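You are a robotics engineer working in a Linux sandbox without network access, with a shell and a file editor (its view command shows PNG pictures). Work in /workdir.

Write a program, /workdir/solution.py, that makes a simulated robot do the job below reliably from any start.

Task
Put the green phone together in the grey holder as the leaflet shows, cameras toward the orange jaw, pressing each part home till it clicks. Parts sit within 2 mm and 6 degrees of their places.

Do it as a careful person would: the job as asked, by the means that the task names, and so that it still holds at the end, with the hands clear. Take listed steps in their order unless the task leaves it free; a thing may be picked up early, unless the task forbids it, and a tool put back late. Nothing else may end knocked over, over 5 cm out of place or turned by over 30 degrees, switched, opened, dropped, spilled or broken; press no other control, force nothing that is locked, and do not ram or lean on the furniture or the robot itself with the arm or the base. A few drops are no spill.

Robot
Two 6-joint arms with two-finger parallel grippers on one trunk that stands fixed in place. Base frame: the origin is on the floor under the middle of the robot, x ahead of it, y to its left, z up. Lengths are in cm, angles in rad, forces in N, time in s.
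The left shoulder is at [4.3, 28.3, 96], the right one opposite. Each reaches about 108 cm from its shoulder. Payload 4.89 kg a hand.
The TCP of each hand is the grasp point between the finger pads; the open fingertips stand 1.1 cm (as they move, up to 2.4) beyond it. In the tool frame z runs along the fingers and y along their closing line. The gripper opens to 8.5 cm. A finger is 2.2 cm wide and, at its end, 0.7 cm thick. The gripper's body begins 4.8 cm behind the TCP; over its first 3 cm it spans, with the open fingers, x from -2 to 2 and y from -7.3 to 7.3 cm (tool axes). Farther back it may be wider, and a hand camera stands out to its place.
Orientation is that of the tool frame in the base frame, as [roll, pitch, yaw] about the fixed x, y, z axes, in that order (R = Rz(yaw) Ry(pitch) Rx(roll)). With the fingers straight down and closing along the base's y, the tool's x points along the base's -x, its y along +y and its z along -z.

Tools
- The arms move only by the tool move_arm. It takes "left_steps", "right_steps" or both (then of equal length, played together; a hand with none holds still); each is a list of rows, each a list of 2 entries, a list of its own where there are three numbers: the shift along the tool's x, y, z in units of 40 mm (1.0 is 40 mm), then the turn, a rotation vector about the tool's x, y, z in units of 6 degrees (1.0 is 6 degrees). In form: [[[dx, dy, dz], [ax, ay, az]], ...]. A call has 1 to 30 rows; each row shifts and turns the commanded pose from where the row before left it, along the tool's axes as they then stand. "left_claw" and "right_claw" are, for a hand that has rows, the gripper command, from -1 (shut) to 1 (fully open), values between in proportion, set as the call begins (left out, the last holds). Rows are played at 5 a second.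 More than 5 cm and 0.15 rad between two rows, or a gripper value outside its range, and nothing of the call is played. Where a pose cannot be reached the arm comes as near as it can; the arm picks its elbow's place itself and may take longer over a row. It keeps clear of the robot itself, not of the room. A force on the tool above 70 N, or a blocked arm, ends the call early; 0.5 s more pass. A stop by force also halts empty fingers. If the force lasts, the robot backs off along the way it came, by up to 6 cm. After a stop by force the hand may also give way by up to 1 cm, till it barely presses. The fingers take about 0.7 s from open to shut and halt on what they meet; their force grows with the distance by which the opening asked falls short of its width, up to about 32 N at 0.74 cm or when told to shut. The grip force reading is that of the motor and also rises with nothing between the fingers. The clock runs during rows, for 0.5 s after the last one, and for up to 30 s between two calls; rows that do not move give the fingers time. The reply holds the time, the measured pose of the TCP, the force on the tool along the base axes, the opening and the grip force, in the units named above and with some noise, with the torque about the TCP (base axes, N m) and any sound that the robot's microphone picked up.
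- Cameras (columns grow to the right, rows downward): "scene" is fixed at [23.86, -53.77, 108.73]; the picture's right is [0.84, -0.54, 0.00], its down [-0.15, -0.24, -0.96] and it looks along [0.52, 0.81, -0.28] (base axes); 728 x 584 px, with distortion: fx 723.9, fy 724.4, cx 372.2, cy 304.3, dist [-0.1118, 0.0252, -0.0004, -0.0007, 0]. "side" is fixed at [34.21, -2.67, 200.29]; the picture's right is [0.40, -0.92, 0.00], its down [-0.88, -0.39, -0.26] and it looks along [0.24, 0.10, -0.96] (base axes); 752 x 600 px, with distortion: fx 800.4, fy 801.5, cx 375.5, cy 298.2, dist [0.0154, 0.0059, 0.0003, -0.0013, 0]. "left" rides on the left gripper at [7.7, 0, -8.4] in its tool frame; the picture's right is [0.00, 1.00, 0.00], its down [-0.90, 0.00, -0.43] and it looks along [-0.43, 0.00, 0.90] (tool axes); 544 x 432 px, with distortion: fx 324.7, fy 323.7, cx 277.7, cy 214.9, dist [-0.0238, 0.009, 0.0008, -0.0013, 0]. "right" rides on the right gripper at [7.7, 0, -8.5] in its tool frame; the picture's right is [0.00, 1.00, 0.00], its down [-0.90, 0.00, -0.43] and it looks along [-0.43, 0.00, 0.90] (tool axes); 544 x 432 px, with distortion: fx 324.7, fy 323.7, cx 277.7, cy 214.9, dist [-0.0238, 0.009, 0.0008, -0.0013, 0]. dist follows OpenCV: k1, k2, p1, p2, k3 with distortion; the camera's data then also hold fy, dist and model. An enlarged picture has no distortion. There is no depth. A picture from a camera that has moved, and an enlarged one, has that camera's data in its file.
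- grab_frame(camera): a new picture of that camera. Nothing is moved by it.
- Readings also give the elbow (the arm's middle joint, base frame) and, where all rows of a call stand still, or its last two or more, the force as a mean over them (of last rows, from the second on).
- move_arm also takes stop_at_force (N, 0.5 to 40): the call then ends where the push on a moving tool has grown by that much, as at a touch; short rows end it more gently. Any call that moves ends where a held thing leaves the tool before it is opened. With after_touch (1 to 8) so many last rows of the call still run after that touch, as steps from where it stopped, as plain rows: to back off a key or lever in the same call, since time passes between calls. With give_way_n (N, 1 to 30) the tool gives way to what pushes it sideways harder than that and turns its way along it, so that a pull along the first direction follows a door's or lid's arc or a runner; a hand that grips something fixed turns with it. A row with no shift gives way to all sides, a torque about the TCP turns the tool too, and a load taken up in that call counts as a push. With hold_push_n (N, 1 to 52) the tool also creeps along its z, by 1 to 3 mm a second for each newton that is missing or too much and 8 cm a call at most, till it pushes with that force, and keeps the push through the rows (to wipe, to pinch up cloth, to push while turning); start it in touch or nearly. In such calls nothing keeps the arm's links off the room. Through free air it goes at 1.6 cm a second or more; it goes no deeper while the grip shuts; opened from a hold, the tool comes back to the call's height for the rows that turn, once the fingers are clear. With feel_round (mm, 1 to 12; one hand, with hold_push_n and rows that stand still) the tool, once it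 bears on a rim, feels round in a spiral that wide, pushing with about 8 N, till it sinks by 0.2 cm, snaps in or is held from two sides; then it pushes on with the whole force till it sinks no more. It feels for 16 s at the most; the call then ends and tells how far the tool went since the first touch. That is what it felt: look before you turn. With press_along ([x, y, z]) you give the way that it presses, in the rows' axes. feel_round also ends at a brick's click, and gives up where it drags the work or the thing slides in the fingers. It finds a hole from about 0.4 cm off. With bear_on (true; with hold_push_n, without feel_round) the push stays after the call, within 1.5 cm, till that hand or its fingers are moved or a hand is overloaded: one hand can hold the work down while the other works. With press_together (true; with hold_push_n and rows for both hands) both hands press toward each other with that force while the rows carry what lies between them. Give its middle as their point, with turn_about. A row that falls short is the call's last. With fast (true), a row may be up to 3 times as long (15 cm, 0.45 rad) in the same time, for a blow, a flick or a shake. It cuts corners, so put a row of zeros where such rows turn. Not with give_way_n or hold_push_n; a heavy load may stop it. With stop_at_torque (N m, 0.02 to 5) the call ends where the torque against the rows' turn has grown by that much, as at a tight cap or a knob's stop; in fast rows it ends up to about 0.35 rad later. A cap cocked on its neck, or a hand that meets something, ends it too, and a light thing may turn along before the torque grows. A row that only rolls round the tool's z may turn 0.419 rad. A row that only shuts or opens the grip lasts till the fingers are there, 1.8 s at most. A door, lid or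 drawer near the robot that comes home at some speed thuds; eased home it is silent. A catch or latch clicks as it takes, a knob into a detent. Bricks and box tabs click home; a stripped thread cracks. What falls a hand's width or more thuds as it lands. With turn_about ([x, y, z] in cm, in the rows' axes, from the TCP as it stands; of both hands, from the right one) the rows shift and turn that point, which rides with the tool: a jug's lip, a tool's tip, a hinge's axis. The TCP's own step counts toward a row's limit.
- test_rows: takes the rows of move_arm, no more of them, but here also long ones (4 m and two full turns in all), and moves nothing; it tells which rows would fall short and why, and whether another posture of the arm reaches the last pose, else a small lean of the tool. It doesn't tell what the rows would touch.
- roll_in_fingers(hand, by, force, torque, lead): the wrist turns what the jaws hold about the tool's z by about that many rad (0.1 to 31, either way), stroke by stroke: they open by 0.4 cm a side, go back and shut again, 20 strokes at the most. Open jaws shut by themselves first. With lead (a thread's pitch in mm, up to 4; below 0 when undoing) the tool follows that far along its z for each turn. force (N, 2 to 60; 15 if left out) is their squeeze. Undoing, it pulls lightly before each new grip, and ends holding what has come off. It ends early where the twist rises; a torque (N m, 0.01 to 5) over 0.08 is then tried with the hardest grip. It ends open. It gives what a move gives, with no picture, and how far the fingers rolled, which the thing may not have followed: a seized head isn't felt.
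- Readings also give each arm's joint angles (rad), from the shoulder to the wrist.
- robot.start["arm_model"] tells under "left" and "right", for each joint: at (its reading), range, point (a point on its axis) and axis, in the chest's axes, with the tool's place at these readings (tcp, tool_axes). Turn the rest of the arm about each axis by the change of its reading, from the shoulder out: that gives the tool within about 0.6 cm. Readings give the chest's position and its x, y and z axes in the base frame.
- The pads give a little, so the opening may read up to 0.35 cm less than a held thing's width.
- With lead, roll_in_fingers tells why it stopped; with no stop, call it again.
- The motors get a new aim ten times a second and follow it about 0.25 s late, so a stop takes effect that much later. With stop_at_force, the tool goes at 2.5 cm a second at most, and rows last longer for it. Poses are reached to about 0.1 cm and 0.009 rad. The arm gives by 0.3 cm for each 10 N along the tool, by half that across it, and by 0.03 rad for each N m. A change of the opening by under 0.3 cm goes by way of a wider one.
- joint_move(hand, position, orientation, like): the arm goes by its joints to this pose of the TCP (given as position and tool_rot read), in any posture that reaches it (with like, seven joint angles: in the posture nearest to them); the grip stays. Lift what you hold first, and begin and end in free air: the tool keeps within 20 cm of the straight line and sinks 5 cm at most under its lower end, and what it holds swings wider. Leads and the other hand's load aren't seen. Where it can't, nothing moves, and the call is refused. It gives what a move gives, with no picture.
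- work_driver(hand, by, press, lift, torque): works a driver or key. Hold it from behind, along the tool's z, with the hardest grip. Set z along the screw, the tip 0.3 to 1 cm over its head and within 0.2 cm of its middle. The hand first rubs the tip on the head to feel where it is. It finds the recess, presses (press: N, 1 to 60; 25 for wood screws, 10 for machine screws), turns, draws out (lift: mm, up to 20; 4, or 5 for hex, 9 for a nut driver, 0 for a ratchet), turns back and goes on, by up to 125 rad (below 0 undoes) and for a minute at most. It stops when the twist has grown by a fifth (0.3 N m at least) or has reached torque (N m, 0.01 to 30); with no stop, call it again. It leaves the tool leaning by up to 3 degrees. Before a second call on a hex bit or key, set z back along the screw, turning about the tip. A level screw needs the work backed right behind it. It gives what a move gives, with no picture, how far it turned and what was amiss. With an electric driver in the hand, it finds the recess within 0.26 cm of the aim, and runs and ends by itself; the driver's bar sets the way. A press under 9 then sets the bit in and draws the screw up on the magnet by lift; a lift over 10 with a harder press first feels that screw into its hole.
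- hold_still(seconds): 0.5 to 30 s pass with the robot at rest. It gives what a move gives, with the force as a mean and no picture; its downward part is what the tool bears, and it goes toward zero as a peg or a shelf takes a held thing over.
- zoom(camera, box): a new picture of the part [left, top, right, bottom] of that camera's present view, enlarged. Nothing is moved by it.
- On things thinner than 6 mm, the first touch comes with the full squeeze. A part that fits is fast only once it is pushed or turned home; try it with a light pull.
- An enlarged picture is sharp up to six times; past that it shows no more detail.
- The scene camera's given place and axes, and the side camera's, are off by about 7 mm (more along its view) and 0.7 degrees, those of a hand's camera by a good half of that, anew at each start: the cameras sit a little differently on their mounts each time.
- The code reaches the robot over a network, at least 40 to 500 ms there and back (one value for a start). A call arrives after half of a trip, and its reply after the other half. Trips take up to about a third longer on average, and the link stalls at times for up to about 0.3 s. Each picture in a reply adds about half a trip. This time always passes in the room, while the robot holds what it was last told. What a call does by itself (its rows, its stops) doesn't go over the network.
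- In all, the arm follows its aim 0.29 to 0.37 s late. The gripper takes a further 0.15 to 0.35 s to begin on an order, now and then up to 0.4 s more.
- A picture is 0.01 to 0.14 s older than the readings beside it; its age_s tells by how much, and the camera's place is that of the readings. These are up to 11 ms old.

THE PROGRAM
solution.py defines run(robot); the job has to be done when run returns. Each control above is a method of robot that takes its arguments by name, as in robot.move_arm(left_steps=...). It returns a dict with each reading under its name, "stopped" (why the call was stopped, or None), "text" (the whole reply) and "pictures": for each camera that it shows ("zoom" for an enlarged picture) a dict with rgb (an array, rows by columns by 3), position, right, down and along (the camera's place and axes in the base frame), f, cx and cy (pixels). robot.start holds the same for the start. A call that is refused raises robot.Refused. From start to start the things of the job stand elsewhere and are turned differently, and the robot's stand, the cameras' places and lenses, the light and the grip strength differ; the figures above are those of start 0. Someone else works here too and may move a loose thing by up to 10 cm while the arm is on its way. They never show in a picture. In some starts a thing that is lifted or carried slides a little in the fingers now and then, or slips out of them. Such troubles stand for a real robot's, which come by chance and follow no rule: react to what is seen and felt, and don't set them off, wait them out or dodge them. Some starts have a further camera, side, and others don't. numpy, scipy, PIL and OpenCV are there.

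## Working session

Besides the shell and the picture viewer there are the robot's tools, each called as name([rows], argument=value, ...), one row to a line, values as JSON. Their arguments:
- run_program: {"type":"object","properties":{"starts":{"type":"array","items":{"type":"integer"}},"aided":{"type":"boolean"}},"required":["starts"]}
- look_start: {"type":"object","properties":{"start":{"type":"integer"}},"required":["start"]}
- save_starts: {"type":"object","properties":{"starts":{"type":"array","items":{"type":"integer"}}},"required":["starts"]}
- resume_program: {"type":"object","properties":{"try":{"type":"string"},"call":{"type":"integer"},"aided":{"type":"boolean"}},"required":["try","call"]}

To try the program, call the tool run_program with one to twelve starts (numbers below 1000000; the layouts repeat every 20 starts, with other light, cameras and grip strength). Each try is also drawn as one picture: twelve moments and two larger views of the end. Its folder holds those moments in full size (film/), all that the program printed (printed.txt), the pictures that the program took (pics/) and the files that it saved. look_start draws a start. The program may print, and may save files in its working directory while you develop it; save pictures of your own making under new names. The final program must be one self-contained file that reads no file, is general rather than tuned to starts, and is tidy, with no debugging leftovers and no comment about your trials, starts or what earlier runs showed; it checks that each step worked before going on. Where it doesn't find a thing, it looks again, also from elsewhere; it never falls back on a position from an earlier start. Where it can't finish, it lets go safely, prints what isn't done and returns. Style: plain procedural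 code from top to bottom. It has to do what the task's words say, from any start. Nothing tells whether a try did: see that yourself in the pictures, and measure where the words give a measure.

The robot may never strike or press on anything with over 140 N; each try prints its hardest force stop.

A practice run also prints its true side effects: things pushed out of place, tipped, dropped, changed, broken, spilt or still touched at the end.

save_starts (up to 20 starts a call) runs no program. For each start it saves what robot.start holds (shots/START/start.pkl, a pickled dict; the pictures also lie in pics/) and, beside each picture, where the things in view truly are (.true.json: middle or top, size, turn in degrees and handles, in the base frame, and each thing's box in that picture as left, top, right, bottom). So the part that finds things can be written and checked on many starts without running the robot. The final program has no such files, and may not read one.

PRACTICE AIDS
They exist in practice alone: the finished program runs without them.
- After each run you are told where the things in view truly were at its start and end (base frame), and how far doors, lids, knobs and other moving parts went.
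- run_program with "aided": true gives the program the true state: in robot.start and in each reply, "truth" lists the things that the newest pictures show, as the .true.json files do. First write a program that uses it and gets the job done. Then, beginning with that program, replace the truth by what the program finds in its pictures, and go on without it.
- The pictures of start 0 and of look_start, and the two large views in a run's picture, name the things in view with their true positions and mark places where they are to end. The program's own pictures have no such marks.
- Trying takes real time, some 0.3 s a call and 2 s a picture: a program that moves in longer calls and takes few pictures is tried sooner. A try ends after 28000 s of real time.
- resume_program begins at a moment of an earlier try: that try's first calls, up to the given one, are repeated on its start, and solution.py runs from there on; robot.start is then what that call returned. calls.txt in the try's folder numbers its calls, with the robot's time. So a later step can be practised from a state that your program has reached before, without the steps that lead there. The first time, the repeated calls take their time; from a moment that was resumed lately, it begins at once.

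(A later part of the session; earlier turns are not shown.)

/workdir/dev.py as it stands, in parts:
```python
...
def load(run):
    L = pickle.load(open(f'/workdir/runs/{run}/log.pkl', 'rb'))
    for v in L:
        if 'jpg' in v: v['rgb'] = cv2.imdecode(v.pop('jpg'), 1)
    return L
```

```bash
cd /workdir; cat src/f_find.py
```

```text
def project(view, points):
    rays = apply(inv(view['camera']), points)
    return view['centre'] + view['f'] * rays[..., :2] / rays[..., 2:]


def fingers(view):
    """The hand's own fingers, as a shape that hides things, with its pose."""
    half, end, solids = view['opening'] / 2, tip(view['opening']), []
    for sign in (1, -1):
        for x, inner, outer, back, front in ((1.15, -0.03, 0.75, 3.8, -0.03), (0.9, 0.5, 1.5, 6, 0.4), (2, 0.1, 4, 9, 3.6)):
            solids.append(block(-x, x, *sorted((sign * (half + inner), sign * (half + outer))),
                                end - back, end - front, HIDDEN))
    return np.array(solids), view['tool']


def cast(view, pixels, scene):
    """What these pixels should show: the depth, the colour, and which solid of which thing."""
    rays = np.c_[(pixels - view['centre']) / view['f'], np.ones(len(pixels))]
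    rows = np.arange(len(pixels))
    depth, colour, owner = np.full(len(rows), np.inf), np.full((len(rows), 3), np.nan), np.full((len(rows), 2), -1)
    for thing, (solids, pose) in enumerate(scene):
        camera = inv(pose) @ view['camera']
        eye, way = camera[:3, 3], rays @ camera[:3, :3].T + 1e-12
        low, high = (solids[:, :3] - eye) / way[:, None], (solids[:, 3:6] - eye) / way[:, None]
        near = np.minimum(low, high)
        enter = near.max(2)
        hit = (enter <= np.maximum(low, high).min(2)) & (enter > 0)
        for j in np.flatnonzero(solids[:, 6]):
            off_middle = eye[:2] + enter[:, j, None] * way[:, :2] - (solids[j, :2] + solids[j, 3:5]) / 2
            hit[:, j] &= norm(off_middle, axis=1) < (solids[j, 3] - solids[j, 0]) / 2
        enter[~hit] = np.inf
        first = enter.argmin(1)
        closer = enter[rows, first] < depth
        shade = np.where(near[rows, first].argmax(1) == 2, 1.0, 0.55)
        depth[closer] = enter[rows, first][closer]
        colour[closer] = (solids[first, 7:] * shade[:, None])[closer]
        owner[closer] = np.c_[np.full(len(rows), thing), first][closer]
    return depth, colour, owner


# ---------------------------------------------------------------- fitting a shape's edges

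def outline(solids, spacing):
    """Points along the level edges: their solid, their place in it as fractions, the edge's direction.

    The sides of bright solids mirror what is round them, so only their upper edges count."""
    found = []
    for j, solid in enumerate(solids):
        size = solid[3:6] - solid[:3]
        if solid[6]:
            for angle in np.linspace(0, 2 * np.pi, int(np.pi * size[0] / spacing) + 4, endpoint=False):
                found.append([j, (1 + np.cos(angle)) / 2, (1 + np.sin(angle)) / 2, 1, -np.sin(angle), np.cos(angle), 0])
            continue
        for level in (1, 0) if size[2] > 0.05 and solid[7:].max() < BRIGHT else (1,):
            for axis in (0, 1):
                count = round(size[axis] / spacing)
                for part in (np.arange(count) + 1) / (count + 1):
                    for side in (0, 1):
                        found.append([j, *((side, part) if axis else (part, side)), level, 1 - axis, axis, 0])
    found = np.array(found)
    return found[:, 0].astype(int), found[:, 1:4], found[:, 4:]


def match_edges(view, solids, pose, others, reach):
    """For each edge point that should be visible, the nearest fitting edge within reach (cm) in the picture."""
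    scale = view['f'] / apply(inv(view['camera']), pose[:3, 3])[2]
    reach = max(2, round(reach * scale))
    solid, fraction, along = outline(solids, 6 / scale)
    points = solids[solid, :3] + fraction * (solids[solid, 3:6] - solids[solid, :3])
    pixels = project(view, apply(pose, points))
    along = project(view, apply(pose, points + 0.01 * along)) - pixels
    along /= norm(along, axis=1)[:, None]
    across = along[:, ::-1] * [1, -1]
    depth = apply(inv(view['camera']) @ pose, points)[:, 2]

    scene = [(solids, pose), fingers(view)] + others
    sides = [cast(view, pixels + step * across, scene) for step in (0.6, -0.6)]
    own = [(owner[:, 0] == 0) & (owner[:, 1] == solid) & (abs(far - depth) < 0.06 + 3 / scale) for far, _, owner in sides]
    clear = [(far > depth - 0.3) & ~(colour[:, 0] < 0) for far, colour, _ in sides]
    step = sides[0][1] - sides[1][1]
    unknown = np.isnan(step[:, 0])
    contrast = norm(np.nan_to_num(step), axis=1)
    shows = ((own[0] != own[1]) | (own[0] & (solids[solid, 7:].max(1) >= BRIGHT))) & clear[0] & clear[1]
    shows &= (unknown | (contrast > 35)) & ((pixels > 4) & (pixels < PICTURE - 5)).all(1)
    if not shows.any():
        return None
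    points, pixels, along, across, step, unknown, contrast = (
        a[shows] for a in (points, pixels, along, across, step, unknown, contrast))

    image = cv2.GaussianBlur(view['rgb'].astype(np.float32), (0, 0), 0.9)
    offsets = np.arange(-reach - 1.5, reach + 1.6, 0.5)
    profile = 0
    for slide in (-1.5, 0, 1.5):
        at = (pixels[:, None] + offsets[:, None] * across[:, None] + slide * along[:, None]).astype(np.float32)
        profile = profile + cv2.remap(image, at, None, cv2.INTER_LINEAR, borderMode=cv2.BORDER_REPLICATE) / 3
    slope = (profile[:, 4:] - profile[:, :-4]) / 2
    expected = np.nan_to_num(step) / np.maximum(contrast, 1)[:, None]
    strength = np.where(unknown[:, None], norm(slope, axis=2), (slope * expected[:, None]).sum(2))
    peak = (strength[:, 1:-1] >= strength[:, :-2]) & (strength[:, 1:-1] > strength[:, 2:])
    offsets = offsets[3:-3]
    best = (np.sqrt(np.maximum(strength[:, 1:-1], 0)) * peak * np.exp(-0.5 * (offsets / reach) ** 2)).argmax(1)
    rows = np.arange(len(best))
    before, top, after = (strength[rows, best + k] for k in range(3))
    offset = offsets[best] + 0.25 * (before - after) / np.minimum(before - 2 * top + after, -1e-6)
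    found = peak[rows, best] & (top > 2.5)
    return dict(points=points, across=across, offset=np.where(found, offset, np.inf), softness=max(0.6, reach / 4),
                solid=solid[shows], fraction=fraction[shows], pixels=pixels, #D
                marked=~unknown)


def edge_slopes(view, pose, edges):
    """How the edge points move across their edges, in pixels, when the thing or the camera is nudged."""
    relative = inv(view['camera']) @ pose
    rays = apply(relative, edges['points'])
    pull = np.c_[edges['across'], -(edges['across'] * rays[:, :2]).sum(1) / rays[:, 2]] * view['f'] / rays[:, 2:]
    own = pull @ relative[:3, :3]
    return np.c_[own, np.cross(edges['points'], own)], -np.c_[pull, np.cross(rays, pull)]


def remount(views, mount, change):
    mount += change
    for view in views:
        view['camera'] = nudged(view['given'], mount)


def fit(views, solids, guess, doubt, reach, others=(), mount=None):
    """The pose at which the shape's edges lie on those of the pictures, and the share of them that do.

    doubt: how far the guess may be off, in cm and rad along its own axes. With a hand's mount given,
    the camera's place on the hand is fitted too, and the mount is changed to it."""
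    cameras = [view['camera'] for view in views]
    doubt = np.r_[doubt, np.repeat([0.4, 0.01], 3) * (mount is not None), np.full(3 * len(views), 0.013)]
    state = np.zeros(len(doubt))
    reaches_tried = [reach, 0.7 * reach, 0.45 * reach, 0.25 * reach, 0.12 * reach, 0, 0]
    for attempt, reach in enumerate(reaches_tried):
        change = state * doubt
        pose = nudged(guess, change[:6])
        slopes, offsets, softness, marked = [], [], [], []
        for i, view in enumerate(views):
            own = slice(12 + 3 * i, 15 + 3 * i)
            view = dict(view, camera=nudged(cameras[i], change[6:12] + np.r_[change[own], 0, 0, 0]))
            edges = match_edges(view, solids, pose, list(others), reach)
            views[i]['edges'] = edges #D
            if edges is None:
                return guess, 0.0
            slope = np.zeros((len(edges['offset']), len(doubt)))
            slope[:, :6], slope[:, 6:12] = edge_slopes(view, pose, edges)
            slope[:, own] = slope[:, 6:9]
            slopes.append(slope * doubt)
            offsets.append(edges['offset'])
            softness.append(np.full(len(slope), edges['softness']))
            marked.append(edges['marked'])
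        if attempt == len(reaches_tried) - 1:
            break
        slopes, offsets, softness = np.vstack(slopes), np.concatenate(offsets), np.concatenate(softness)
        found = np.isfinite(offsets)
        slopes, offsets, softness, step = slopes[found], offsets[found], softness[found], np.zeros(len(doubt))
        for _ in range(12):
            weight = 0.25 / (softness ** 2 + (slopes @ step - offsets) ** 2)
            step = np.linalg.solve(slopes.T @ (slopes * weight[:, None]) + np.eye(len(doubt)),
                                   slopes.T @ (weight * offsets) - state)
        state += step
    if mount is not None:
        remount(views, mount, change[6:12])
    shares = [np.mean(abs(offset[chosen]) < 1.2) for offset, mark in zip(offsets, marked)
              for chosen in (mark, np.ones_like(mark)) if chosen.sum() > 10]
    return pose, min(shares, default=0.0)


# ---------------------------------------------------------------- matching a shape's sketch

def steps_of(rgb):
    """The picture's changes of colour along both of its axes, evened out in strength."""
    image = np.log(cv2.GaussianBlur(rgb.astype(np.float32), (0, 0), 0.8) + 25)
    dx, dy = cv2.Sobel(image, -1, 1, 0) / 8, cv2.Sobel(image, -1, 0, 1) / 8
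    strength = np.sqrt((dx ** 2 + dy ** 2).sum(2, keepdims=True) + 0.06 ** 2)
    return dx / strength, dy / strength


def tint_of(rgb):
    image = np.log(rgb.astype(np.float32) + 25)
    return image[..., ::2] - image[..., 1:2]


def sketch(solids, yaw, slant, scale, side):
    """The shape as it looks in a picture flattened onto the level of its top, and the pixels it covers."""
    image, mask = np.zeros((3 * side, 3 * side, 3), np.uint8), np.zeros((3 * side, 3 * side), np.uint8)
    circle = np.exp(1j * np.linspace(0, 2 * np.pi, 20))
    for solid in solids[np.argsort(solids[:, 5], kind='stable')]:
        corners = solid[[[0, 1], [3, 1], [3, 4], [0, 4]]]
        if solid[6]:
            corners = corners.mean(0) + np.c_[circle.real, circle.imag] * (solid[3] - solid[0]) / 2
        corners = corners @ placed(yaw=yaw)[:2, :2].T
        foot, top = (np.int32(48 * (scale * (corners + slant * (z - solids[:, 5].max()))[:, ::-1] + side / 2) - 8)
                     for z in solid[[2, 5]])
        hull = cv2.convexHull(np.r_[foot, top])
        cv2.fillConvexPoly(mask, hull, 255, shift=4)
        cv2.fillConvexPoly(image, hull, (0.7 * solid[7:]).tolist(), shift=4)
        cv2.fillConvexPoly(image, top, solid[7:].tolist(), shift=4)
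    image, mask = (cv2.resize(a, (side, side), interpolation=cv2.INTER_AREA) for a in (image, mask))
    return image, mask.astype(np.float32) / 255


def candidates(view, solids, middle, radius, yaws, count=1):
    """The likeliest poses of the shape, upright, within radius of middle and at its height, each with its score."""
    top, length = solids[:, 5].max(), 2 * np.hypot(*solids[0, 3:5])
    ray = middle - view['camera'][:3, 3]
    sharpness = view['f'] / norm(ray)
    scale = min(np.clip(60 / length, 4, 22), sharpness)
    side = int(scale * (length + 2 * top) + 6) | 1
    half = int(radius * scale) + side // 2
    x, y = np.meshgrid(*(at + np.arange(-half, half + 1) / scale for at in middle[:2]), indexing='ij')
    pixels = project(view, np.dstack([x, y, np.full_like(x, middle[2] + top)])).astype(np.float32)
    flat = cv2.remap(cv2.GaussianBlur(view['rgb'], (0, 0), 0.4 * sharpness / scale), pixels, None, cv2.INTER_LINEAR,
                     borderMode=cv2.BORDER_REPLICATE)
    dx, dy = steps_of(flat)
    layers = np.dstack([dx, dy, (dx ** 2 - dy ** 2).sum(2), (2 * dx * dy).sum(2), (dx ** 2 + dy ** 2).sum(2)])
    layers *= ((pixels > 0) & (pixels < PICTURE - 1)).all(2, keepdims=True)
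    layers = np.dstack([layers, tint_of(flat), (tint_of(flat) ** 2).sum(2)])
    padded = (fft.next_fast_len(len(x), real=True),) * 2
    spectrum = fft.rfft2(layers, padded, axes=(0, 1))
    span = len(x) - side + 1
    best, best_yaw = np.full((span, span), -1.0), np.zeros((span, span))
    for yaw in yaws:
        image, mask = sketch(solids, yaw, -ray[:2] / ray[2], scale, side)
        dx, dy = steps_of(image)
        busy, inner = (dx ** 2 + dy ** 2).sum(2), cv2.erode(mask, np.ones((3, 3))) ** 4
        pattern = np.dstack([dx, dy]) * inner[..., None] / (busy * inner).sum()
        rx, ry = (cv2.Sobel(cv2.GaussianBlur(mask, (0, 0), 0.8), -1, *order) for order in ((1, 0), (0, 1)))
        rim = np.dstack([rx ** 2 - ry ** 2, 2 * rx * ry]) / (np.hypot(rx, ry)[..., None] + 1e-6) / np.hypot(rx, ry).sum()
        plain = inner * (1 - cv2.dilate(busy, np.ones((3, 3)))) ** 2
        tint, spread = tint_of(image), 0.5 * inner[..., None] / inner.sum()
        template = np.dstack([0.6 * pattern, 0.4 * rim, -0.3 * plain / (plain.sum() + 10), 2 * tint * spread, -spread])
        product = spectrum * fft.rfft2(template.astype(np.float32), padded, axes=(0, 1)).conj()
        score = fft.irfft2(product.sum(2), padded)[:span, :span] - (tint ** 2 * spread).sum()
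        best_yaw[score > best] = yaw
        best = np.maximum(best, score)
    peaks = np.argwhere(best == cv2.dilate(best, np.ones((side // 2, side // 2))))
    peaks = peaks[np.argsort(-best[tuple(peaks.T)])[:count]]
    return [(best[i, j], placed([x[i + side // 2, 0], y[0, j + side // 2], middle[2]], best_yaw[i, j])) for i, j in peaks]


def line_up(views, solids, guess, radius, yaws, mount=None):
    """A first pose from where the sketch matches in each picture; a mount given is changed to suit it too."""
    matches = [candidates(view, solids, guess[:3, 3], radius, yaws)[0][1] for view in views]
    top = [0, 0, solids[:, 5].max()]
    pixels = [project(view, apply(match, top)) for view, match in zip(views, matches)]
    doubt = np.r_[3, 3, 1, np.repeat([0.4, 0.01], 3) * (mount is not None)]

    def misses(state):
        change = state * doubt
        point = matches[0][:3, 3] + top + change[:3]
        return np.r_[state, np.ravel([(project(dict(view, camera=nudged(view['camera'], change[3:])), point) - pixel) / 2
                                      for view, pixel in zip(views, pixels)])]

    change = least_squares(misses, np.zeros(9)).x * doubt
    if mount is not None:
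        remount(views, mount, change[3:])
    yaw = np.angle(sum(match[0, 0] + 1j * match[1, 0] for match in matches), deg=True)
    return placed(matches[0][:3, 3] + change[:3], yaw)
```

```bash
cd /workdir; cat src/g_work.py
```

```text
# ---------------------------------------------------------------- finding the things

# The parts in the leaflet's order. For each: its place (the frame's on the holder, the others' on the frame),
# where along u it is gripped, and how far under its foot the fingertips reach then.
PARTS = {
    'frame': ((0, 0, 2.0), 0, 0.45),
    'main board': ((3.833, -0.879, 0.35), 0, 0.35),
    'earpiece': ((5.775, -0.062, 0.35), 0, 0.12),
    'main camera': ((5.433, 1.823, 0.35), 0, 0.1),
    'wide camera': ((3.83, 1.823, 0.35), -0.35, 0.12),
    'usb board': ((-5.63, 1.111, 0.35), 0, 0.35),
    'vibration motor': ((-4.378, 1.612, 0.35), 0, 0.15),
    'loudspeaker': ((-5.038, -1.587, 0.35), 0, 0.12),
    'battery': ((-0.686, 0, 0.35), 0, 0.3),
    'board cover': ((3.833, -0.879, 0.65), 0, 0.35),
    'port cover': ((-5.63, 1.111, 0.65), 0, 0.35),
    'back shell': ((0, 0, 0.35), 0, 0.05),
}
TABLE_GUESS = 74
TABLE_SPOTS = [(80, 5), (75, -20), (75, 30), (60, 5), (90, 5)]
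SPOTS_ROUND_HOLDER = [(-5, -16), (-5, 17), (0, 0), (-16, 0), (-16, -20), (-16, 20), (-3, -32), (-3, 32), (8, -14), (8, 14)]
STEREO = [dict(aside=3), dict(aside=-3)]
ALL_ROUND = [dict(yaw=70), dict(roll=22), dict(aside=3), dict(least_lean=30), dict(roll=-22), dict(yaw=-70)]
TILTS = [dict(), dict(pitch=20), dict(pitch=-20), dict(roll=20), dict(roll=-20)]
GOOD_SHARE = 0.6
ROUNDS = 30


def size_of(name):
    """How much a close picture of the thing has to show."""
    return max(4.5, 2 * np.hypot(*SHAPES[name][0, 3:5]) + 1)


def is_large(name):
    return size_of(name) > 6


def is_long(name):
    return size_of(name) > 12


def width_of(name):
    return 2 * SHAPES[name][0, 4]


def height_of(name):
    return SHAPES[name][:, 5].max()


def place_of(hand, name):
    """Where the part belongs, by what this hand's camera has seen."""
    return hand['holder' if name == 'frame' else 'frame'] @ placed(PARTS[name][0])


def built_before(hand, name):
    """The holder and the parts that go in before this one, as shapes with their poses."""
    earlier = list(PARTS)[:list(PARTS).index(name)]
    return [(SHAPES['holder'], hand['holder'])] + [
        (SHAPES[part], hand['frame'] if part == 'frame' else place_of(hand, part)) for part in earlier]


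def make_room(hands, hand):
    for other in hands:
        if other is not hand:
            park(other)


def nearer_hand(hands, point):
    return min(hands, key=lambda hand: norm(hand['shoulder'] - point))


def calibrate(hands, hand, name, guess, others=()):
    """Looks at a standing thing from all round: that gives its pose, and the camera's place on the hand."""
    make_room(hands, hand)
    solids, mount = SHAPES[name], hand['mount'].copy()
    for _ in range(2):
        views = look(hand, guess[:3, 3] + [0, 0, height_of(name)], size_of(name), ALL_ROUND, WIDE_OPEN)
        if len(views) < 4:
            break
        pose = line_up(views, solids, guess, 2.5, yaw_of(guess) + np.arange(-8, 9, 2), hand['mount'])
        for reach in (0.35, 0.12):
            pose, share = fit(views, solids, pose, [1, 1, 1, 0, 0, 0.05], reach, others, hand['mount'])
        note('calibrate', hand, name, pose, share, views, hand['mount']) #D
        if share > GOOD_SHARE:
            return pose
        hand['mount'][:] = mount
    return None


def find_holder(hands):
    """Gives each hand the holder's pose and the table's height."""
    for spot in TABLE_SPOTS:
        point = np.array([*spot, TABLE_GUESS], float)
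        scout = nearer_hand(hands, point)
        make_room(hands, scout)
        for view in look(scout, point, 38, [{}], WIDE_OPEN):
            score, pose = candidates(view, SHAPES['holder'], point, 25, range(0, 360, 6))[0]
            note('scout', scout, 'holder', pose, score, [view]) #D
            if score < 0.2:
                continue
            for hand in sorted(hands, key=lambda hand: hand is not scout):
                pose = hand['holder'] = calibrate(hands, hand, 'holder', pose)
                if pose is None:
                    break
                hand['table'] = pose[2, 3]
            else:
                return
    raise RuntimeError('the holder was not found')


def measure(hand, name, guess):
    """The part's pose from two close pictures, or None if it isn't near the guess."""
    solids, others, top = SHAPES[name], built_before(hand, name), placed([0, 0, height_of(name)])
    for _ in range(2):
        views = look(hand, guess[:3, 3], size_of(name), STEREO, min(width_of(name) + 1, WIDE_OPEN))
        if len(views) < 2:
            return None
        rough = line_up(views, solids, guess, 1.5, yaw_of(guess) + np.arange(-15, 16, 3))
        fits = []
        for start in [guess] + [rough @ top @ placed(**tilt) @ inv(top) for tilt in TILTS]:
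            fits.append(fit(views, solids, start, [1, 1, 1, 0.1, 0.1, 0.1], 0.1 + 0.02 * size_of(name), others))
            pose, share = max(fits, key=lambda fitted: fitted[1])
            if len(fits) > 1 and share > 0.85:
                break
        note('measure', hand, name, pose, share, views, guess) #D
        if share > GOOD_SHARE:
            return pose
        if norm(rough[:3, 3] - guess[:3, 3]) < 0.5:
            return None
        guess = rough
    return None


def is_built_in(hand, name, pose):
    """Whether what was taken for the part is just the top of something that is already in the holder."""
    for solids, at in built_before(hand, name):
        top = apply(inv(at) @ pose, [0, 0, height_of(name)])
        if ((top[:2] > solids[:, :2]).all(1) & (top < solids[:, 3:6] + [0, 0, 0.08]).all(1)).any():
            return True
    return False


def is_on_bench(hand, pose):
    """Whether this is in the free area round the holder. Behind it stands the leaflet, with drawings of the parts."""
    u, v, _ = apply(inv(hand['holder']), pose[:3, 3])
    return -25 < u < 13 and abs(v) < 33


def search(hands, name, last_seen):
    """Looks the bench over for a loose part, first where it was last seen. Gives the hand that saw it, and its pose."""
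    holder = hands[0]['holder']
    spots = [apply(holder, [u, v, 1.2]) for u, v in SPOTS_ROUND_HOLDER]
    if is_large(name):
        spots[:2] = spots[1], spots[0]
    if last_seen is not None:
        spots.insert(0, np.r_[last_seen[:2, 3], spots[0][2]])
    for slant in ({}, dict(least_lean=16, yaw=30)):
        for point in spots:
            scout, size = nearer_hand(hands, point), 38 if is_large(name) else 28
            make_room(hands, scout)
            for view in look(scout, point, size, [slant], WIDE_OPEN):
                for score, guess in candidates(view, SHAPES[name], point, 0.55 * size, range(0, 360, 10), 3):
                    note('scout', scout, name, guess, score, [view]) #D
                    hand = plan_grip(hands, name, guess)[0]
                    if score < 0.25 or hand is None or not is_on_bench(hand, guess):
                        continue
                    make_room(hands, hand)
                    pose = measure(hand, name, guess)
                    if pose is not None and not is_built_in(hand, name, pose):
                        return hand, pose
    raise RuntimeError(f'the {name} was not found')


# ---------------------------------------------------------------- handling the parts

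def grip_on(name, lean, along):
    """The tool's pose in the part's axes. The more it leans, the nearer to the fingertips' lower corner it grips."""
    slope = np.tan(np.radians(lean))
    from_corner = min(HALF_FINGER, 0.17 / (slope + 1e-9))
    return (placed([along, 0, from_corner * slope / 2 - PARTS[name][2]], pitch=-lean) @ DOWN
            @ placed([from_corner - HALF_FINGER, 0, -tip(width_of(name))]))


def plan_grip(hands, name, pose, misses=0):
    """The hand and the grip that reach both the part and its place with the least lean.

    After a miss the grip is tried toward the part's ends, where the fingers may have more room."""
    half = SHAPES[name][0, 3]
    near, far = min(half / 2 + 0.2, 2.5), min(half + 0.5, 5.8)
    for lean in range(0, 31, 2):
        grip = grip_on(name, lean, (PARTS[name][1], near, -near, far, -far)[misses])
        for hand in sorted(hands, key=lambda hand: norm(hand['shoulder'] - pose[:3, 3])):
            if all(reaches(hand, lifted(end @ grip, 3)) for end in (pose, place_of(hand, name))):
                return hand, grip
    return None, None


def holds(hand, name):
    return hand['squeeze'] > 2 and abs(hand['opening'] - width_of(name)) < 0.2


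def let_go(hand, name):
    """Opens the fingers a little, while they bear lightly on what is under them, and draws them up."""
    move(hand, lifted(hand['aim'], -0.12), width_of(name) + 0.35, still=1)
    note('released', hand, name, hand['pose'], 0, []) #D
    rise(hand, hand['table'] + CLEAR)


def pick(hand, name, pose, grip):
    """Grips the part and gives its pose in the tool's axes, or None if that failed.

    A thin part is squeezed only lightly, or it would roll out from between the pads."""
    width, thickness, gap = width_of(name), SHAPES[name][0, 5], 0.8
    move(hand, lifted(pose @ grip, 2), width + gap, still=2)
    view = snap(hand, pose[:3, 3], size_of(name))
    seen, share = fit([view], SHAPES[name], pose, [0.3, 0.3, 0.02, 0.01, 0.01, 0.05], 0.2, built_before(hand, name))
    note('check', hand, name, seen, share, [view], pose) #D
    if share < GOOD_SHARE or norm(seen[:3, 3] - pose[:3, 3]) > 0.15:
        rise(hand, hand['table'] + CLEAR)
        return None
    goal = pose @ grip
    move(hand, lifted(goal, 1.1))
    if not touch(hand, goal):
        settle(hand, goal, 0.06)
    note('down', hand, name, hand['pose'] @ inv(grip), 0, [], pose) #D
    if apply(inv(pose) @ hand['pose'], [0, 0, tip(width + gap)])[2] < thickness:
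        for beyond in (0.15, -0.3) if thickness < 0.3 else (0.2, -0.12, -0.6):
            move(hand, hand['aim'], width + beyond)
        if holds(hand, name):
            return inv(hand['pose']) @ pose
        move(hand, hand['aim'], width + gap)
    rise(hand, hand['table'] + CLEAR)
    return None


def see_held(hand, name, held):
    """The part's pose in the tool's axes now, or None: it may have slid along the pads or swung between them."""
    guess, others = hand['pose'] @ held, built_before(hand, name)
    view = snap(hand, guess[:3, 3], size_of(name))
    pose, share = fit([view], SHAPES[name], guess, [0.1, 0.1, 0.015, 0.05, 0.01, 0.005], 0.15, others)
    note('held', hand, name, pose, share, [view], guess) #D
    slid, slid_share = fit([view], SHAPES[name], guess, [0.5, 0.1, 0.3, 0.05, 0.2, 0.005], 0.4, others)
    note('slid', hand, name, slid, slid_share, [view], guess) #D
    if slid_share > share + 0.1:
        pose, share = slid, slid_share
    if share < 0.4:
        return None
    change = inv(guess) @ pose
    swing = np.degrees(np.arctan2(-change[2, 0], change[0, 0])) if is_large(name) else 0
    return held @ placed(change[:3, 3], pitch=swing)


def set_down(hand, name, held):
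    """Carries the held part to its place and leaves it there. Tells whether it got that far."""
    place = place_of(hand, name)
    above = lifted(place, PARTS[name][2])
    rise(hand, place[2, 3] + 1.3)
    for attempt in range(8):
        if not holds(hand, name):
            return False
        move(hand, lifted(above @ inv(held), 1.3 if attempt == 0 else 0.8), stride=2.5, still=1)
        held = see_held(hand, name, held) if holds(hand, name) else None
        if held is None:
            return False
        settle(hand, lifted(above @ inv(held), 0.65))
        touch(hand, lifted(place @ inv(held), -0.3))
        off = (inv(place) @ hand['pose'] @ held)[:3, 3]
        note('touch', hand, name, hand['pose'] @ held, attempt, [], place) #D
        if hand['clicked'] or (abs(off[:2]).max() < 0.06 + 0.02 * attempt and off[2] < PARTS[name][2] + 0.55):
            break
    let_go(hand, name)
    return True


def carry(hand, name, pose, held):
    """Takes the held part from where it lay to its place, and tells where it should be now."""
    if set_down(hand, name, held):
        return place_of(hand, name)
    lost_at = hand['pose'] @ held
    note('lost', hand, name, lost_at, holds(hand, name), [], pose) #D
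    rise(hand, hand['table'] + CLEAR)
    if not holds(hand, name):
        return lost_at
    above = pose @ inv(held)
    above[2, 3] = hand['pose'][2, 3]
    move(hand, above)
    touch(hand, lifted(pose @ inv(held), -0.3))
    let_go(hand, name)
    return pose


def lay_finger(hand, pose, point):
    """Lays an edge of the shut fingertips lightly on this point of a part."""
    for lean in range(12, 40, 2):
        goal = (placed(apply(pose, point), yaw_of(hand['holder']), -lean) @ DOWN
                @ placed([-HALF_FINGER, 0, -tip(0)]))
        if reaches(hand, lifted(goal, 1.5)):
            break
    move(hand, lifted(goal, 1.5), 0, still=3)
    settle(hand, lifted(goal, 0.5 + 0.02 * tilt_of(pose)), 0.1)
    touch(hand, lifted(goal, -1.2))


def slide(hand, shift):
    """Takes along what lies under the fingertips."""
    move(hand, shifted(hand['aim'], [*shift, 0]), stride=0.06, still=3,
         hold_push_n=3, press_along=(-hand['aim'][2, :3]).tolist())


def press(hand, name, pose):
    """Slides the part the last bit to its place and, once it is there, presses harder by steps till it clicks."""
    off = (place_of(hand, name) - pose)[:2, 3]
    lay_finger(hand, pose, [0, 0, height_of(name)])
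    note('press', hand, name, pose, 3, [], place_of(hand, name)) #D
    if not hand['clicked'] and norm(off) > 0.07:
        slide(hand, off + 0.1 * off / norm(off))
        note('slide', hand, name, pose, 3, [], place_of(hand, name)) #D
    for force in (6, 10, 14):
        if hand['clicked'] or norm(off) > 0.15:
            break
        touch(hand, lifted(hand['aim'], -1), force)
        note('press', hand, name, pose, force, [], place_of(hand, name)) #D
    rise(hand, hand['table'] + CLEAR)


def leans(name, pose):
    """Whether the part lies too steep for both fingers to get down beside it."""
    return abs(pose[2, 1]) > 0.14 or (not is_long(name) and tilt_of(pose) > 12)


def dislodge(hand, name, pose):
    """Drags the part to where the fingers have more room, and tells where it should be now.

    A long part that leans on something is drawn up onto it, a short one down from it."""
    u, v, z = apply(inv(hand['holder']), pose[:3, 3])
    point, downhill = [0, 0, height_of(name)], pose[:2, 2] / (norm(pose[:2, 2]) + 1e-9)
    if leans(name, pose) and is_long(name):
        point[1], shift = 2 * np.sign(pose[2, 1]), -3 * downhill
    elif z > 1.9:
        shift = (place_of(hand, name) - pose)[:2, 3]
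        shift *= min(1, 2 / norm(shift))
    elif leans(name, pose):
        shift = 2 * downhill
    elif abs(v) < 5.5 + width_of(name) / 2 and width_of(name) < 4:
        shift = 1.5 * np.sign(v) * hand['holder'][:2, 1]
    else:
        shift = min(1.5 * SHAPES[name][0, 3] + 1, 5) * (1 if u < 6 else -1) * hand['holder'][:2, 0]
    lay_finger(hand, pose, point)
    slide(hand, shift)
    note('drag', hand, name, shifted(pose, [*shift, 0]), 0, [], pose) #D
    rise(hand, hand['table'] + CLEAR)
    return shifted(pose, [*shift, 0])


def lies_at(pose, place, shift, height, tilt):
    off = inv(place) @ pose
    return norm(off[:2, 3]) < shift and abs(yaw_of(off)) < 6 and off[2, 3] < height and tilt_of(off) < tilt


def put_in(hands, name):
    """Looks where the part is and does what that calls for, till it is seen to be home."""
    for hand in hands:
        hand['clicked'] = False
    guess, presses, misses = None, 0, 0
    for _ in range(ROUNDS):
        pose = None if guess is None else measure(hand, name, guess)
        if pose is None:
            hand, pose = search(hands, name, guess)
        place = place_of(hand, name)
        note('lies', hand, name, pose, 0, [], place) #D
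        if hand['clicked']:
            if lies_at(pose, place, 0.2, 0.2, 12):
                return pose
            hand['clicked'] = False
        if presses < 3 and lies_at(pose, place, 0.7, 0.7, 40):
            press(hand, name, pose)
            guess, presses = place, presses + 1
        elif misses == 5 or (misses > 0 and leans(name, pose)):
            guess, misses = dislodge(hand, name, pose), 0
        else:
            hand, grip = plan_grip(hands, name, pose, misses)
            if hand is None:
                raise RuntimeError(f'the {name} lies out of reach')
            make_room(hands, hand)
            held = pick(hand, name, pose, grip)
            if held is None:
                guess, misses = pose, misses + 1
            else:
                guess, presses, misses = carry(hand, name, pose, held), 0, 0
    raise RuntimeError(f'the {name} did not go home')


def press_all(hands, names):
    """A pop means that some catch has let go, so each of these parts is pressed again."""
    for hand in hands:
        hand['popped'] = False
    for name in names:
        hand = nearer_hand(hands, place_of(hands[0], name)[:3, 3])
        make_room(hands, hand)
        hand['clicked'] = False
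        press(hand, name, place_of(hand, name))


def withdraw(hand):
    """Sets down whatever the hand still holds, and takes it out of the way."""
    if hand['squeeze'] > 2 and hand['opening'] > 0.5:
        touch(hand, lifted(hand['aim'], hand['table'] - hand['pose'][2, 3]))
        move(hand, hand['aim'], hand['opening'] + 0.5, still=1)
    rise(hand, hand['table'] + CLEAR)
    park(hand)


def run(robot):
    hands = [make_hand(robot, side) for side in ('left', 'right')]
    for hand in hands:
        hand['table'] = TABLE_GUESS
    done = []
    try:
        find_holder(hands)
        for name in PARTS:
            pose = put_in(hands, name)
            if name == 'frame':
                for hand in hands:
                    hand['frame'] = calibrate(hands, hand, name, pose, built_before(hand, name))
                    if hand['frame'] is None:
                        raise RuntimeError('the frame could not be measured in the holder')
            done.append(name)
            if any(hand['popped'] for hand in hands):
                press_all(hands, done)
        print('The phone is together.')
    except (RuntimeError, robot.Refused) as trouble:
        print(f'Stopped: {trouble}. Not put in: {", ".join(name for name in PARTS if name not in done)}.')
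    except Exception: traceback.print_exc() #D
    for hand in hands:
        withdraw(hand)
    dump() #D
```

```bash
cd /workdir; ls shots | head -50 | tr '\n' ' '; ls shots/1 shots/1/pics 2>/dev/null | head -20; python3 - <<'E'
import json,glob,numpy as np
fs=sorted(glob.glob('shots/*/'), key=lambda s:int(s.split('/')[1]))
for d in fs[:1]:
    for f in glob.glob(d+'**/*.true.json',recursive=True)[:1]:
        print(f); print(open(f).read()[:1500])
E
cat exp16.py; cat src/z_debug.py
```

```text
0 1 10 11 12 13 14 15 16 17 18 19 2 3 4 5 6 7 8 9 shots/1:
pics
start.pkl

shots/1/pics:
000_left.json
000_left.png
000_left.true.json
000_right.json
000_right.png
000_right.true.json
000_scene.json
000_scene.png
000_scene.true.json
000_side.json
000_side.png
000_side.true.json
shots/0/pics/000_side.true.json
{"time_s": 0.0, "things": [{"name": "bare phone frame", "centre": [70.7, 23.8, 75.5], "size": [5.8, 13.0, 0.6], "yaw": -90.0, "tilt": 0, "foot_top_z": [75.2, 75.8], "box": [283, 193, 346, 275]}, {"name": "main board", "centre": [62.4, 1.2, 75.4], "size": [3.4, 2.6, 0.3], "yaw": -95.0, "tilt": 0, "foot_top_z": [75.2, 75.5], "box": [409, 321, 435, 345]}, {"name": "main camera", "centre": [73.4, 1.1, 75.5], "size": [1.5, 1.5, 0.6], "yaw": -95.0, "tilt": 0, "foot_top_z": [75.2, 75.8], "box": [442, 266, 455, 279]}, {"name": "earpiece", "centre": [67.4, -9.1, 75.4], "size": [1.8, 0.9, 0.5], "yaw": -95.0, "tilt": 0, "foot_top_z": [75.2, 75.7], "box": [487, 326, 499, 335]}, {"name": "wide camera", "centre": [67.8, -3.7, 75.5], "size": [1.5, 1.3, 0.5], "yaw": -95.0, "tilt": 0, "foot_top_z": [75.2, 75.7], "box": [457, 309, 469, 320]}, {"name": "usb board", "centre": [72.6, -9.5, 75.4], "size": [3.0, 1.1, 0.3], "yaw": -95.0, "tilt": 0, "foot_top_z": [75.2, 75.5], "box": [497, 296, 516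, 310]}, {"name": "vibration motor", "centre": [73.0, -4.1, 75.4], "size": [2.0, 1.0, 0.4], "yaw": -95.0, "tilt": 0, "foot_top_z": [75.2, 75.6], "box": [471, 282, 483, 293]}, {"name": "loudspeaker", "centre": [68.2, 1.5, 75.5], "size": [2.0, 2.3, 0.5], "yaw": -95.0, "tilt": 0, "foot_top_z": [75.2, 75.7], "box": [425, 291, 442, 309]}, {"name": "slim battery", "centre": [78.1, 32.2, 75.4], "size": [4.5, 6.0, 0.5], "yaw": -90.0, "tilt": 0, "foot_top_z": [75.2, 75.7], "box": [284, 156, 308, 186]}, {"name": "boa
RES = []; LEFT = {}; PATH = {}; real_set_down = set_down; ROUNDS = 60
TIMES = {'frame': 3, 'battery': 2, 'back shell': 2}
KEY = {'frame': 'phone frame'}
def truth_of(hand, name):
    r = hand['robot'].grab_frame(camera=hand['side']); COUNT[0] += 1
    return [((np.array(t['centre']) - hand['holder'][:3, 3]).round(1).tolist(), round(t['yaw'] + 90), t['tilt']) for t in r.get('truth', []) if KEY.get(name, name) in t['name']]
def set_down(hand, name, held):
    if RES and RES[-1]['name'] == name and 'ok' not in RES[-1]: RES[-1].update(ok=True, pics=len(LOG) - RES[-1]['view'])
    LEFT.setdefault(name, TIMES.get(name, 1))
    if LEFT[name] == 0: return real_set_down(hand, name, held)
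    LEFT[name] -= 1
    place = place_of(hand, name); rise(hand, place[2, 3] + 1.3)
    a, b = PATH.setdefault(name, (hand['aim'] @ held, lifted(place, 1.3 + PARTS[name][2]))); f = RNG.uniform(0.15, 0.85)
    mid = nudged(a, np.r_[0, 0, 0, f * Rotation.from_matrix(a[:3, :3].T @ b[:3, :3]).as_rotvec()]); mid[:3, 3] = a[:3, 3] + f * (b[:3, 3] - a[:3, 3])
    if not holds(hand, name): LEFT[name] += 1; return False
    move(hand, mid @ inv(held), stride=2.5)
    move(hand, hand['aim'], width_of(name) + 0.3, still=1)
    RES.append(dict(name=name, f=round(f, 2), lands=truth_of(hand, name), view=len(LOG)))
    note('drop', hand, name, hand['pose'] @ held, f, [])
    return False
def run(robot):
    global RNG
    RNG = np.random.default_rng(int(abs(robot.start['right_wrist_force'][0]) * 1000 + abs(robot.start['left_wrist_force'][1]) * 77 + robot.start['left_position'][0] * 100))
    hands = [make_hand(robot, side) for side in ('left', 'right')]
    for hand in hands: hand['table'] = TABLE_GUESS
    done = []
    try:
        find_holder(hands)
        for name in PARTS:
            try:
                pose = put_in(hands, name); done.append(name); ok = True
            except RuntimeError as e:
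                ok = False; print(e)
            if RES and RES[-1]['name'] == name and ('ok' not in RES[-1] or not ok): RES[-1].update(ok=ok, pics=len(LOG) - RES[-1]['view'])
            if name == 'frame':
                if not ok: break
                for hand in hands: hand['frame'] = calibrate(hands, hand, name, pose, built_before(hand, name))
            if any(hand['popped'] for hand in hands): print('pop at', name); press_all(hands, done)
    except Exception: traceback.print_exc()
    for hand in hands: withdraw(hand)
    pickle.dump(RES, open('res.pkl', 'wb')); dump()


def say(hand, goal, miss, options): #D
    r = hand['reply']; s = hand['side'] #D
    extra = [l for l in r['text'].split('\n') if not l.startswith(tuple(a + b for a in ('left', 'right') for b in ('_position', '_tool_rot', '_wrist_force', '_mean force', '_ft_torque', '_opening', '_grasp_force', '_joint angles', '_elbow', ' joints allow')) + ('time:', 'chest position', 'chest axes'))] #D
    COUNT[0] += 1; CALLS.append('%3d %s t %.1f n %d at %s miss %s rot %s F %s w %s %s q4 %.2f %s' % (COUNT[0] + len(LOG), s[0], r['time'], len(options[s + '_steps']), hand['pose'][:3, 3].round(2), miss.round(2), (1000 * Rotation.from_matrix(hand['pose'][:3, :3] @ goal[:3, :3].T).as_rotvec()).round(), r.get(s + '_mean force', r[s + '_wrist_force']), hand['opening'], r[s + '_grasp_force'], r[s + '_joint angles'][3], ' | '.join(e[:18] if e.startswith('stopped in') and 'as much' in e else e for e in extra)[:300])) #D
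CALLS = [] #D
def dump(): #D
    for v in LOG: v['jpg'] = cv2.imencode('.png', v.pop('rgb'))[1]; v.pop('edges', None) #D
    pickle.dump(LOG, open('log.pkl', 'wb')); pickle.dump(NOTES, open('notes.pkl', 'wb')); print('calls', COUNT[0], 'pictures', len(LOG), 'real', round(time.time() - T0)); open('moves.txt', 'w').write('\n'.join(CALLS) + '\n') #D
NOTES = [] #D
T0 = time.time() #D
def note(kind, hand, name, pose, share, views, ref=None): #D
    rel = pose if ref is None or ref.shape != (4, 4) else inv(ref) @ pose #D
    CALLS.append('    # %s %s %s q %.2f %s %s views %s %s' % (kind, hand['side'][0], name, share, rel[:3, 3].round(2), Rotation.from_matrix(rel[:3, :3]).as_euler('xyz', degrees=True).round(1), [v['index'] for v in views], ref if ref is not None and ref.shape == (6,) else '')) #D
    NOTES.append(dict(kind=kind, side=hand['side'], name=name, pose=pose.copy(), share=share, views=[v['index'] for v in views], ref=None if ref is None else ref.copy(), mount=hand['mount'].copy(), holder=hand.get('holder'), frame=hand.get('frame'), time=hand['reply']['time'], tool=hand['pose'], clicked=hand['clicked'], call=COUNT[0] + len(LOG))) #D
COUNT = [0] #D
```

```bash
cd /workdir; python3 - <<'E'
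import json,glob,numpy as np
for s in range(20):
    T={}
    for f in glob.glob(f'shots/{s}/pics/*.true.json'):
        for t in json.load(open(f))['things']: T[t['name']]=t
    if s==0: print(list(T))
    h=[t for n,t in T.items() if 'holder' in n or 'jig' in n][0]
    out=[]
    for n,t in T.items():
        if any(k in n for k in ('frame','battery','shell','main board','board cover')):
            d=np.array(t['centre'])-h['centre']
            out.append('%s(%.0f,%.0f,z%.1f,%d)'%(n.split()[-1][:5],d[0],d[1],t['foot_top_z'][0]-74,((t['yaw']-h['yaw']+180)%360-180)))
    print(s,h['yaw'],' '.join(out))
E
```

```text
['bare phone frame', 'main board', 'main camera', 'earpiece', 'wide camera', 'usb board', 'vibration motor', 'loudspeaker', 'slim battery', 'board cover', 'port cover', 'green back shell', 'large parts mat', 'small parts mat', 'green phone leaflet', 'red tape gun']Traceback (most recent call last):
  File "<stdin>", line 7, in <module>
IndexError: list index out of range
```

View /workdir/start0/pics/000_scene.png

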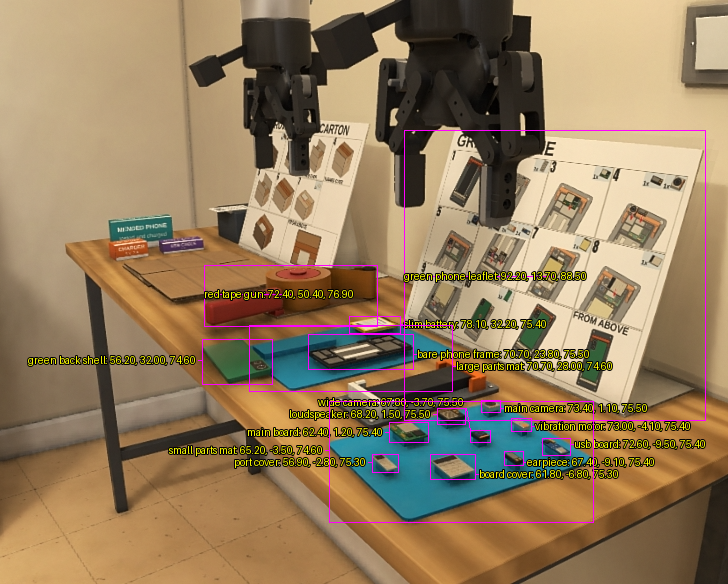

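```bash
cd /workdir; python3 - <<'E'
import json,glob,numpy as np
H=[(70,10),(70,0),(80,5),(80,0),(70,-5),(85,-5),(80,0),(80,0),(80,5),(75,15),(75,10),(75,15),(75,10),(70,10),(85,-5),(80,0),(90,-5),(85,5),(75,15),(85,10)]
for s in range(20):
    T={}
    for f in glob.glob(f'shots/{s}/pics/*.true.json'):
        for t in json.load(open(f))['things']: T[t['name']]=t
    out=[]
    for n,t in T.items():
        if any(k in n for k in ('frame','battery','shell','main board','large parts')):
            d=np.array(t['centre'][:2])-H[s]
            out.append('%s(%.0f,%.0f,z%.1f,%d)'%(n.split()[-1][:5],d[0],d[1],t['foot_top_z'][0]-74,((t['yaw']+90+180)%360-180)))
    print(s,' '.join(out))
E
```

```text
0 frame(1,14,z1.2,0) board(-8,-9,z1.2,-5) batte(8,22,z1.2,0) shell(-14,22,z0.0,-96) mat(1,18,z0.0,0)
1 frame(-2,12,z1.2,0) board(-7,-14,z1.2,-2) batte(5,20,z1.2,0) shell(-8,20,z0.6,0) mat(-2,16,z0.0,0)
2 frame(-3,15,z1.2,-12) board(-5,-10,z1.2,-4) batte(6,21,z1.2,-12) shell(-6,24,z0.6,-12) mat(-2,19,z0.0,-12)
3 frame(1,11,z1.2,3) board(-1,-11,z1.2,-5) batte(8,20,z1.2,3) shell(-5,19,z0.6,3) mat(0,15,z0.0,3)
4 frame(0,12,z1.2,0) board(-3,-12,z1.2,-11) batte(8,20,z1.2,0) shell(-13,16,z0.0,-68) mat(0,16,z0.0,0)
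5 frame(-1,10,z1.2,-3) board(-3,-11,z1.2,-7) batte(7,18,z1.2,-3) shell(-9,25,z0.0,9) mat(-0,15,z0.0,-3)
6 frame(-0,9,z1.2,2) board(-4,-12,z1.2,13) batte(7,18,z1.2,2) shell(-15,10,z0.0,-87) mat(-0,13,z0.0,2)
7 frame(0,12,z1.2,0) board(-5,-9,z1.2,4) batte(8,20,z1.2,0) shell(-13,12,z0.0,-85) mat(0,16,z0.0,0)
8 frame(-2,12,z1.2,6) board(-5,-14,z1.2,-2) batte(4,22,z1.2,6) shell(-9,20,z0.6,6) mat(-3,17,z0.0,6)
9 frame(1,13,z1.2,4) board(-4,-9,z1.2,-5) batte(8,22,z1.2,4) shell(-6,21,z0.6,4) mat(0,17,z0.0,4)
10 frame(-3,12,z1.2,-2) board(-6,-14,z1.2,-4) batte(5,20,z1.2,-2) shell(-8,21,z0.6,-2) mat(-2,16,z0.0,-2)
11 frame(0,13,z1.2,13) board(-2,-13,z1.2,6) batte(6,22,z1.2,13) shell(-7,20,z0.6,13) mat(-0,17,z0.0,13)
12 frame(0,12,z1.2,0) board(-5,-13,z1.2,1) batte(8,20,z1.2,0) shell(-16,16,z0.0,-90) mat(0,16,z0.0,0)
13 frame(-3,12,z1.2,5) board(-8,-15,z1.2,0) batte(4,21,z1.2,5) shell(-9,20,z0.6,5) mat(-3,16,z0.0,5)
14 frame(-2,12,z1.2,6) board(-7,-9,z1.2,-10) batte(4,21,z1.2,6) shell(-9,19,z0.6,6) mat(-3,16,z0.0,6)
15 frame(1,11,z1.2,1) board(-3,-15,z1.2,0) batte(8,20,z1.2,1) shell(-14,14,z0.0,-88) mat(0,15,z0.0,1)
16 frame(-0,10,z1.2,-4) board(-9,-12,z1.2,2) batte(8,18,z1.2,-4) shell(-5,19,z0.6,-4) mat(-0,14,z0.0,-4)
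17 frame(0,12,z1.2,0) board(-9,-14,z1.2,11) batte(8,20,z1.2,0) shell(-14,15,z0.0,-81) mat(0,16,z0.0,0)
18 frame(-2,13,z1.2,13) board(-8,-9,z1.2,-2) batte(4,23,z1.2,13) shell(-9,20,z0.6,13) mat(-2,17,z0.0,13)
19 frame(0,12,z1.2,0) board(-8,-14,z1.2,7) batte(8,20,z1.2,0) shell(-13,9,z0.0,82) mat(0,16,z0.0,0)
```

```bash
cd /workdir; cat sres.py; python3 sres.py 027 | cut -c1-200 | head -120
```

```text
import pickle,glob,sys
for d in sorted(glob.glob(f'/workdir/runs/{sys.argv[1]}*/res.pkl')):
    R=pickle.load(open(d,'rb')); print(d.split('/')[-2], sum(r.get('ok',False) for r in R), 'of', len(R), '| ok:', ' '.join('%s/%s/%s'%(r['name'][:6],r['lands'][0][2] if r['lands'] else '?',r['pics']) for r in R if r.get('ok')))
    for r in R:
        if not r.get('ok'): print('   FAIL', r['name'], r['f'], r['lands'], r.get('pics'), 'view', r['view'])
027_start1 11 of 15 | ok: frame/21/8 frame/14/8 frame/32/18 main b/0/5 earpie/0/3 main c/0/3 usb bo/0/3 vibrat/0/3 loudsp/0/90 back s/28/41 back s/6/3
   FAIL wide camera 0.43 [([0.8, -9.3, 0.8], 72, 90)] 128 view 114
   FAIL battery 0.23 [([3.9, 15.8, 1.1], -1, 11)] 197 view 372
   FAIL board cover 0.53 [([-1.2, -10.9, 0.7], -2, 21)] 192 view 573
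   FAIL port cover 0.33 [([-10.0, -11.5, 0.5], 1, 0)] 168 view 769
027_start43 8 of 15 | ok: frame/0/3 frame/24/8 frame/20/8 main b/0/14 loudsp/0/6 port c/0/6 back s/6/3 back s/24/5
   FAIL earpiece 0.3 [([6.3, -13.2, 0.6], 224, 0)] 173 view 80
   FAIL main camera 0.34 [([8.3, -6.4, 0.3], -4, 0)] 170 view 257
   FAIL wide camera 0.66 [([3.4, -5.4, 0.3], -71, 180)] 154 view 431
   FAIL usb board 0.6 [([0.2, -7.7, 0.6], -7, 0)] 132 view 589
   FAIL vibration motor 0.66 [([0.4, -5.8, 0.2], 187, 180)] 150 view 725
   FAIL battery 0.61 [([2.5, 7.7, 1.0], 2, 19)] 203 view 900
   FAIL board cover 0.57 [([2.9, -8.7, 0.6], -27, 177)] 186 view 1107
027_start45 9 of 16 | ok: frame/23/10 frame/0/3 frame/19/10 main c/3/3 wide c/0/9 vibrat/7/3 loudsp/0/31 batter/20/5 back s/22/5
   FAIL main board 0.47 [([0.2, -6.3, 0.4], -3, 7)] 182 view 61
   FAIL earpiece 0.66 [([4.2, -7.3, 0.2], -2, 0)] 170 view 247
   FAIL usb board 0.73 [([-2.6, -5.0, 0.6], -3, 15)] 178 view 450
   FAIL battery 0.62 [([2.2, 7.0, 1.0], -2, 19)] 200 view 689
   FAIL board cover 0.75 [([1.9, -4.5, 0.7], -4, 8)] 177 view 893
   FAIL port cover 0.33 [([-7.7, -10.6, 0.5], -4, 0)] 721 view 1074
   FAIL back shell 0.73 [([-2.5, 6.7, 2.9], 3, 12)] 151 view 1807
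027_start47 11 of 16 | ok: frame/2/46 frame/12/10 frame/12/17 earpie/0/12 wide c/4/28 usb bo/0/3 batter/18/5 batter/3/31 port c/0/9 back s/24/3 back s/11/3
   FAIL main board 0.72 [([1.7, -5.3, 0.7], 180, 176)] 60 view 111
   FAIL main camera 0.38 [([5.1, -6.3, 0.7], 189, 180)] 102 view 196
   FAIL vibration motor 0.35 [([2.2, -8.1, 0.8], 3, 12)] 148 view 351
   FAIL loudspeaker 0.56 [([-2.5, -6.0, 0.7], 164, 180)] 80 view 503
   FAIL board cover 0.84 [([2.5, -3.7, 2.0], -3, 37)] 214 view 632
027_start50 15 of 16 | ok: frame/2/12 frame/2/46 frame/0/3 main b/0/8 earpie/0/79 main c/0/3 wide c/0/25 usb bo/14/70 loudsp/0/14 batter/15/8 batter/19/5 board /0/104 port c/0/26 back s/4/3 back s/31/
   FAIL vibration motor 0.69 [([-1.5, -4.8, 0.6], -3, 22)] 206 view 329
```

```bash
cd /workdir; cat tr.py; python3 tr.py runs/027_start1 769 5000
```

```text
import sys, pickle, numpy as np, glob
from scipy.spatial.transform import Rotation
from numpy.linalg import inv
d=glob.glob(f'/workdir/runs/{sys.argv[1]}')[0]; v0=int(sys.argv[2]); lim=int(sys.argv[3])
N=pickle.load(open(d+'/notes.pkl','rb')); out=[]; on=False; f=lambda a:','.join('%.1f'%x for x in a); g=lambda a:','.join('%d'%round(100*x) for x in a)
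for n in N:
    if n['views'] and n['views'][0]>=v0: on=True
    if not on: continue
    k=n['kind']
    if k=='lies':
        r=inv(n['holder'])@n['pose']; out.append('[%s %.0f,%.0f,%.0f]'%(f(r[:3,3]),*Rotation.from_matrix(r[:3,:3]).as_euler('xyz',degrees=True)))
    elif k=='measure' and n['share']<.6: out.append('M%d'%(100*n['share']))
    elif k=='check' and n['share']<.6: out.append('c%d'%(100*n['share']))
    elif k=='down': out.append('d(%s)'%g((inv(n['ref'])@n['pose'])[:3,3]))
    elif k=='drag': out.append('DRAG(%s)'%f((n['pose']-n['ref'])[:2,3]))
    elif k=='held': out.append('h%d'%(100*n['share']))
    elif k in('lost','drop','slide','press'): out.append(k)
print(d.split('/')[-1],v0,' '.join(out)[:lim])Traceback (most recent call last):
  File "/workdir/tr.py", line 4, in <module>
    d=glob.glob(f'/workdir/runs/{sys.argv[1]}')[0]; v0=int(sys.argv[2]); lim=int(sys.argv[3])
      ~~~~~~~~~~~~~~~~~~~~~~~~~~~~~~~~~~~~~~~~~^^^
IndexError: list index out of range
```

```bash
cd /workdir; python3 tr.py runs/027_start43 257 3500; echo; echo ======; python3 tr.py runs/027_start45 247 3500
```

```text
======Traceback (most recent call last):
  File "/workdir/tr.py", line 4, in <module>
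    d=glob.glob(f'/workdir/runs/{sys.argv[1]}')[0]; v0=int(sys.argv[2]); lim=int(sys.argv[3])
      ~~~~~~~~~~~~~~~~~~~~~~~~~~~~~~~~~~~~~~~~~^^^
IndexError: list index out of range
Traceback (most recent call last):
  File "/workdir/tr.py", line 4, in <module>
    d=glob.glob(f'/workdir/runs/{sys.argv[1]}')[0]; v0=int(sys.argv[2]); lim=int(sys.argv[3])
      ~~~~~~~~~~~~~~~~~~~~~~~~~~~~~~~~~~~~~~~~~^^^
IndexError: list index out of range
```

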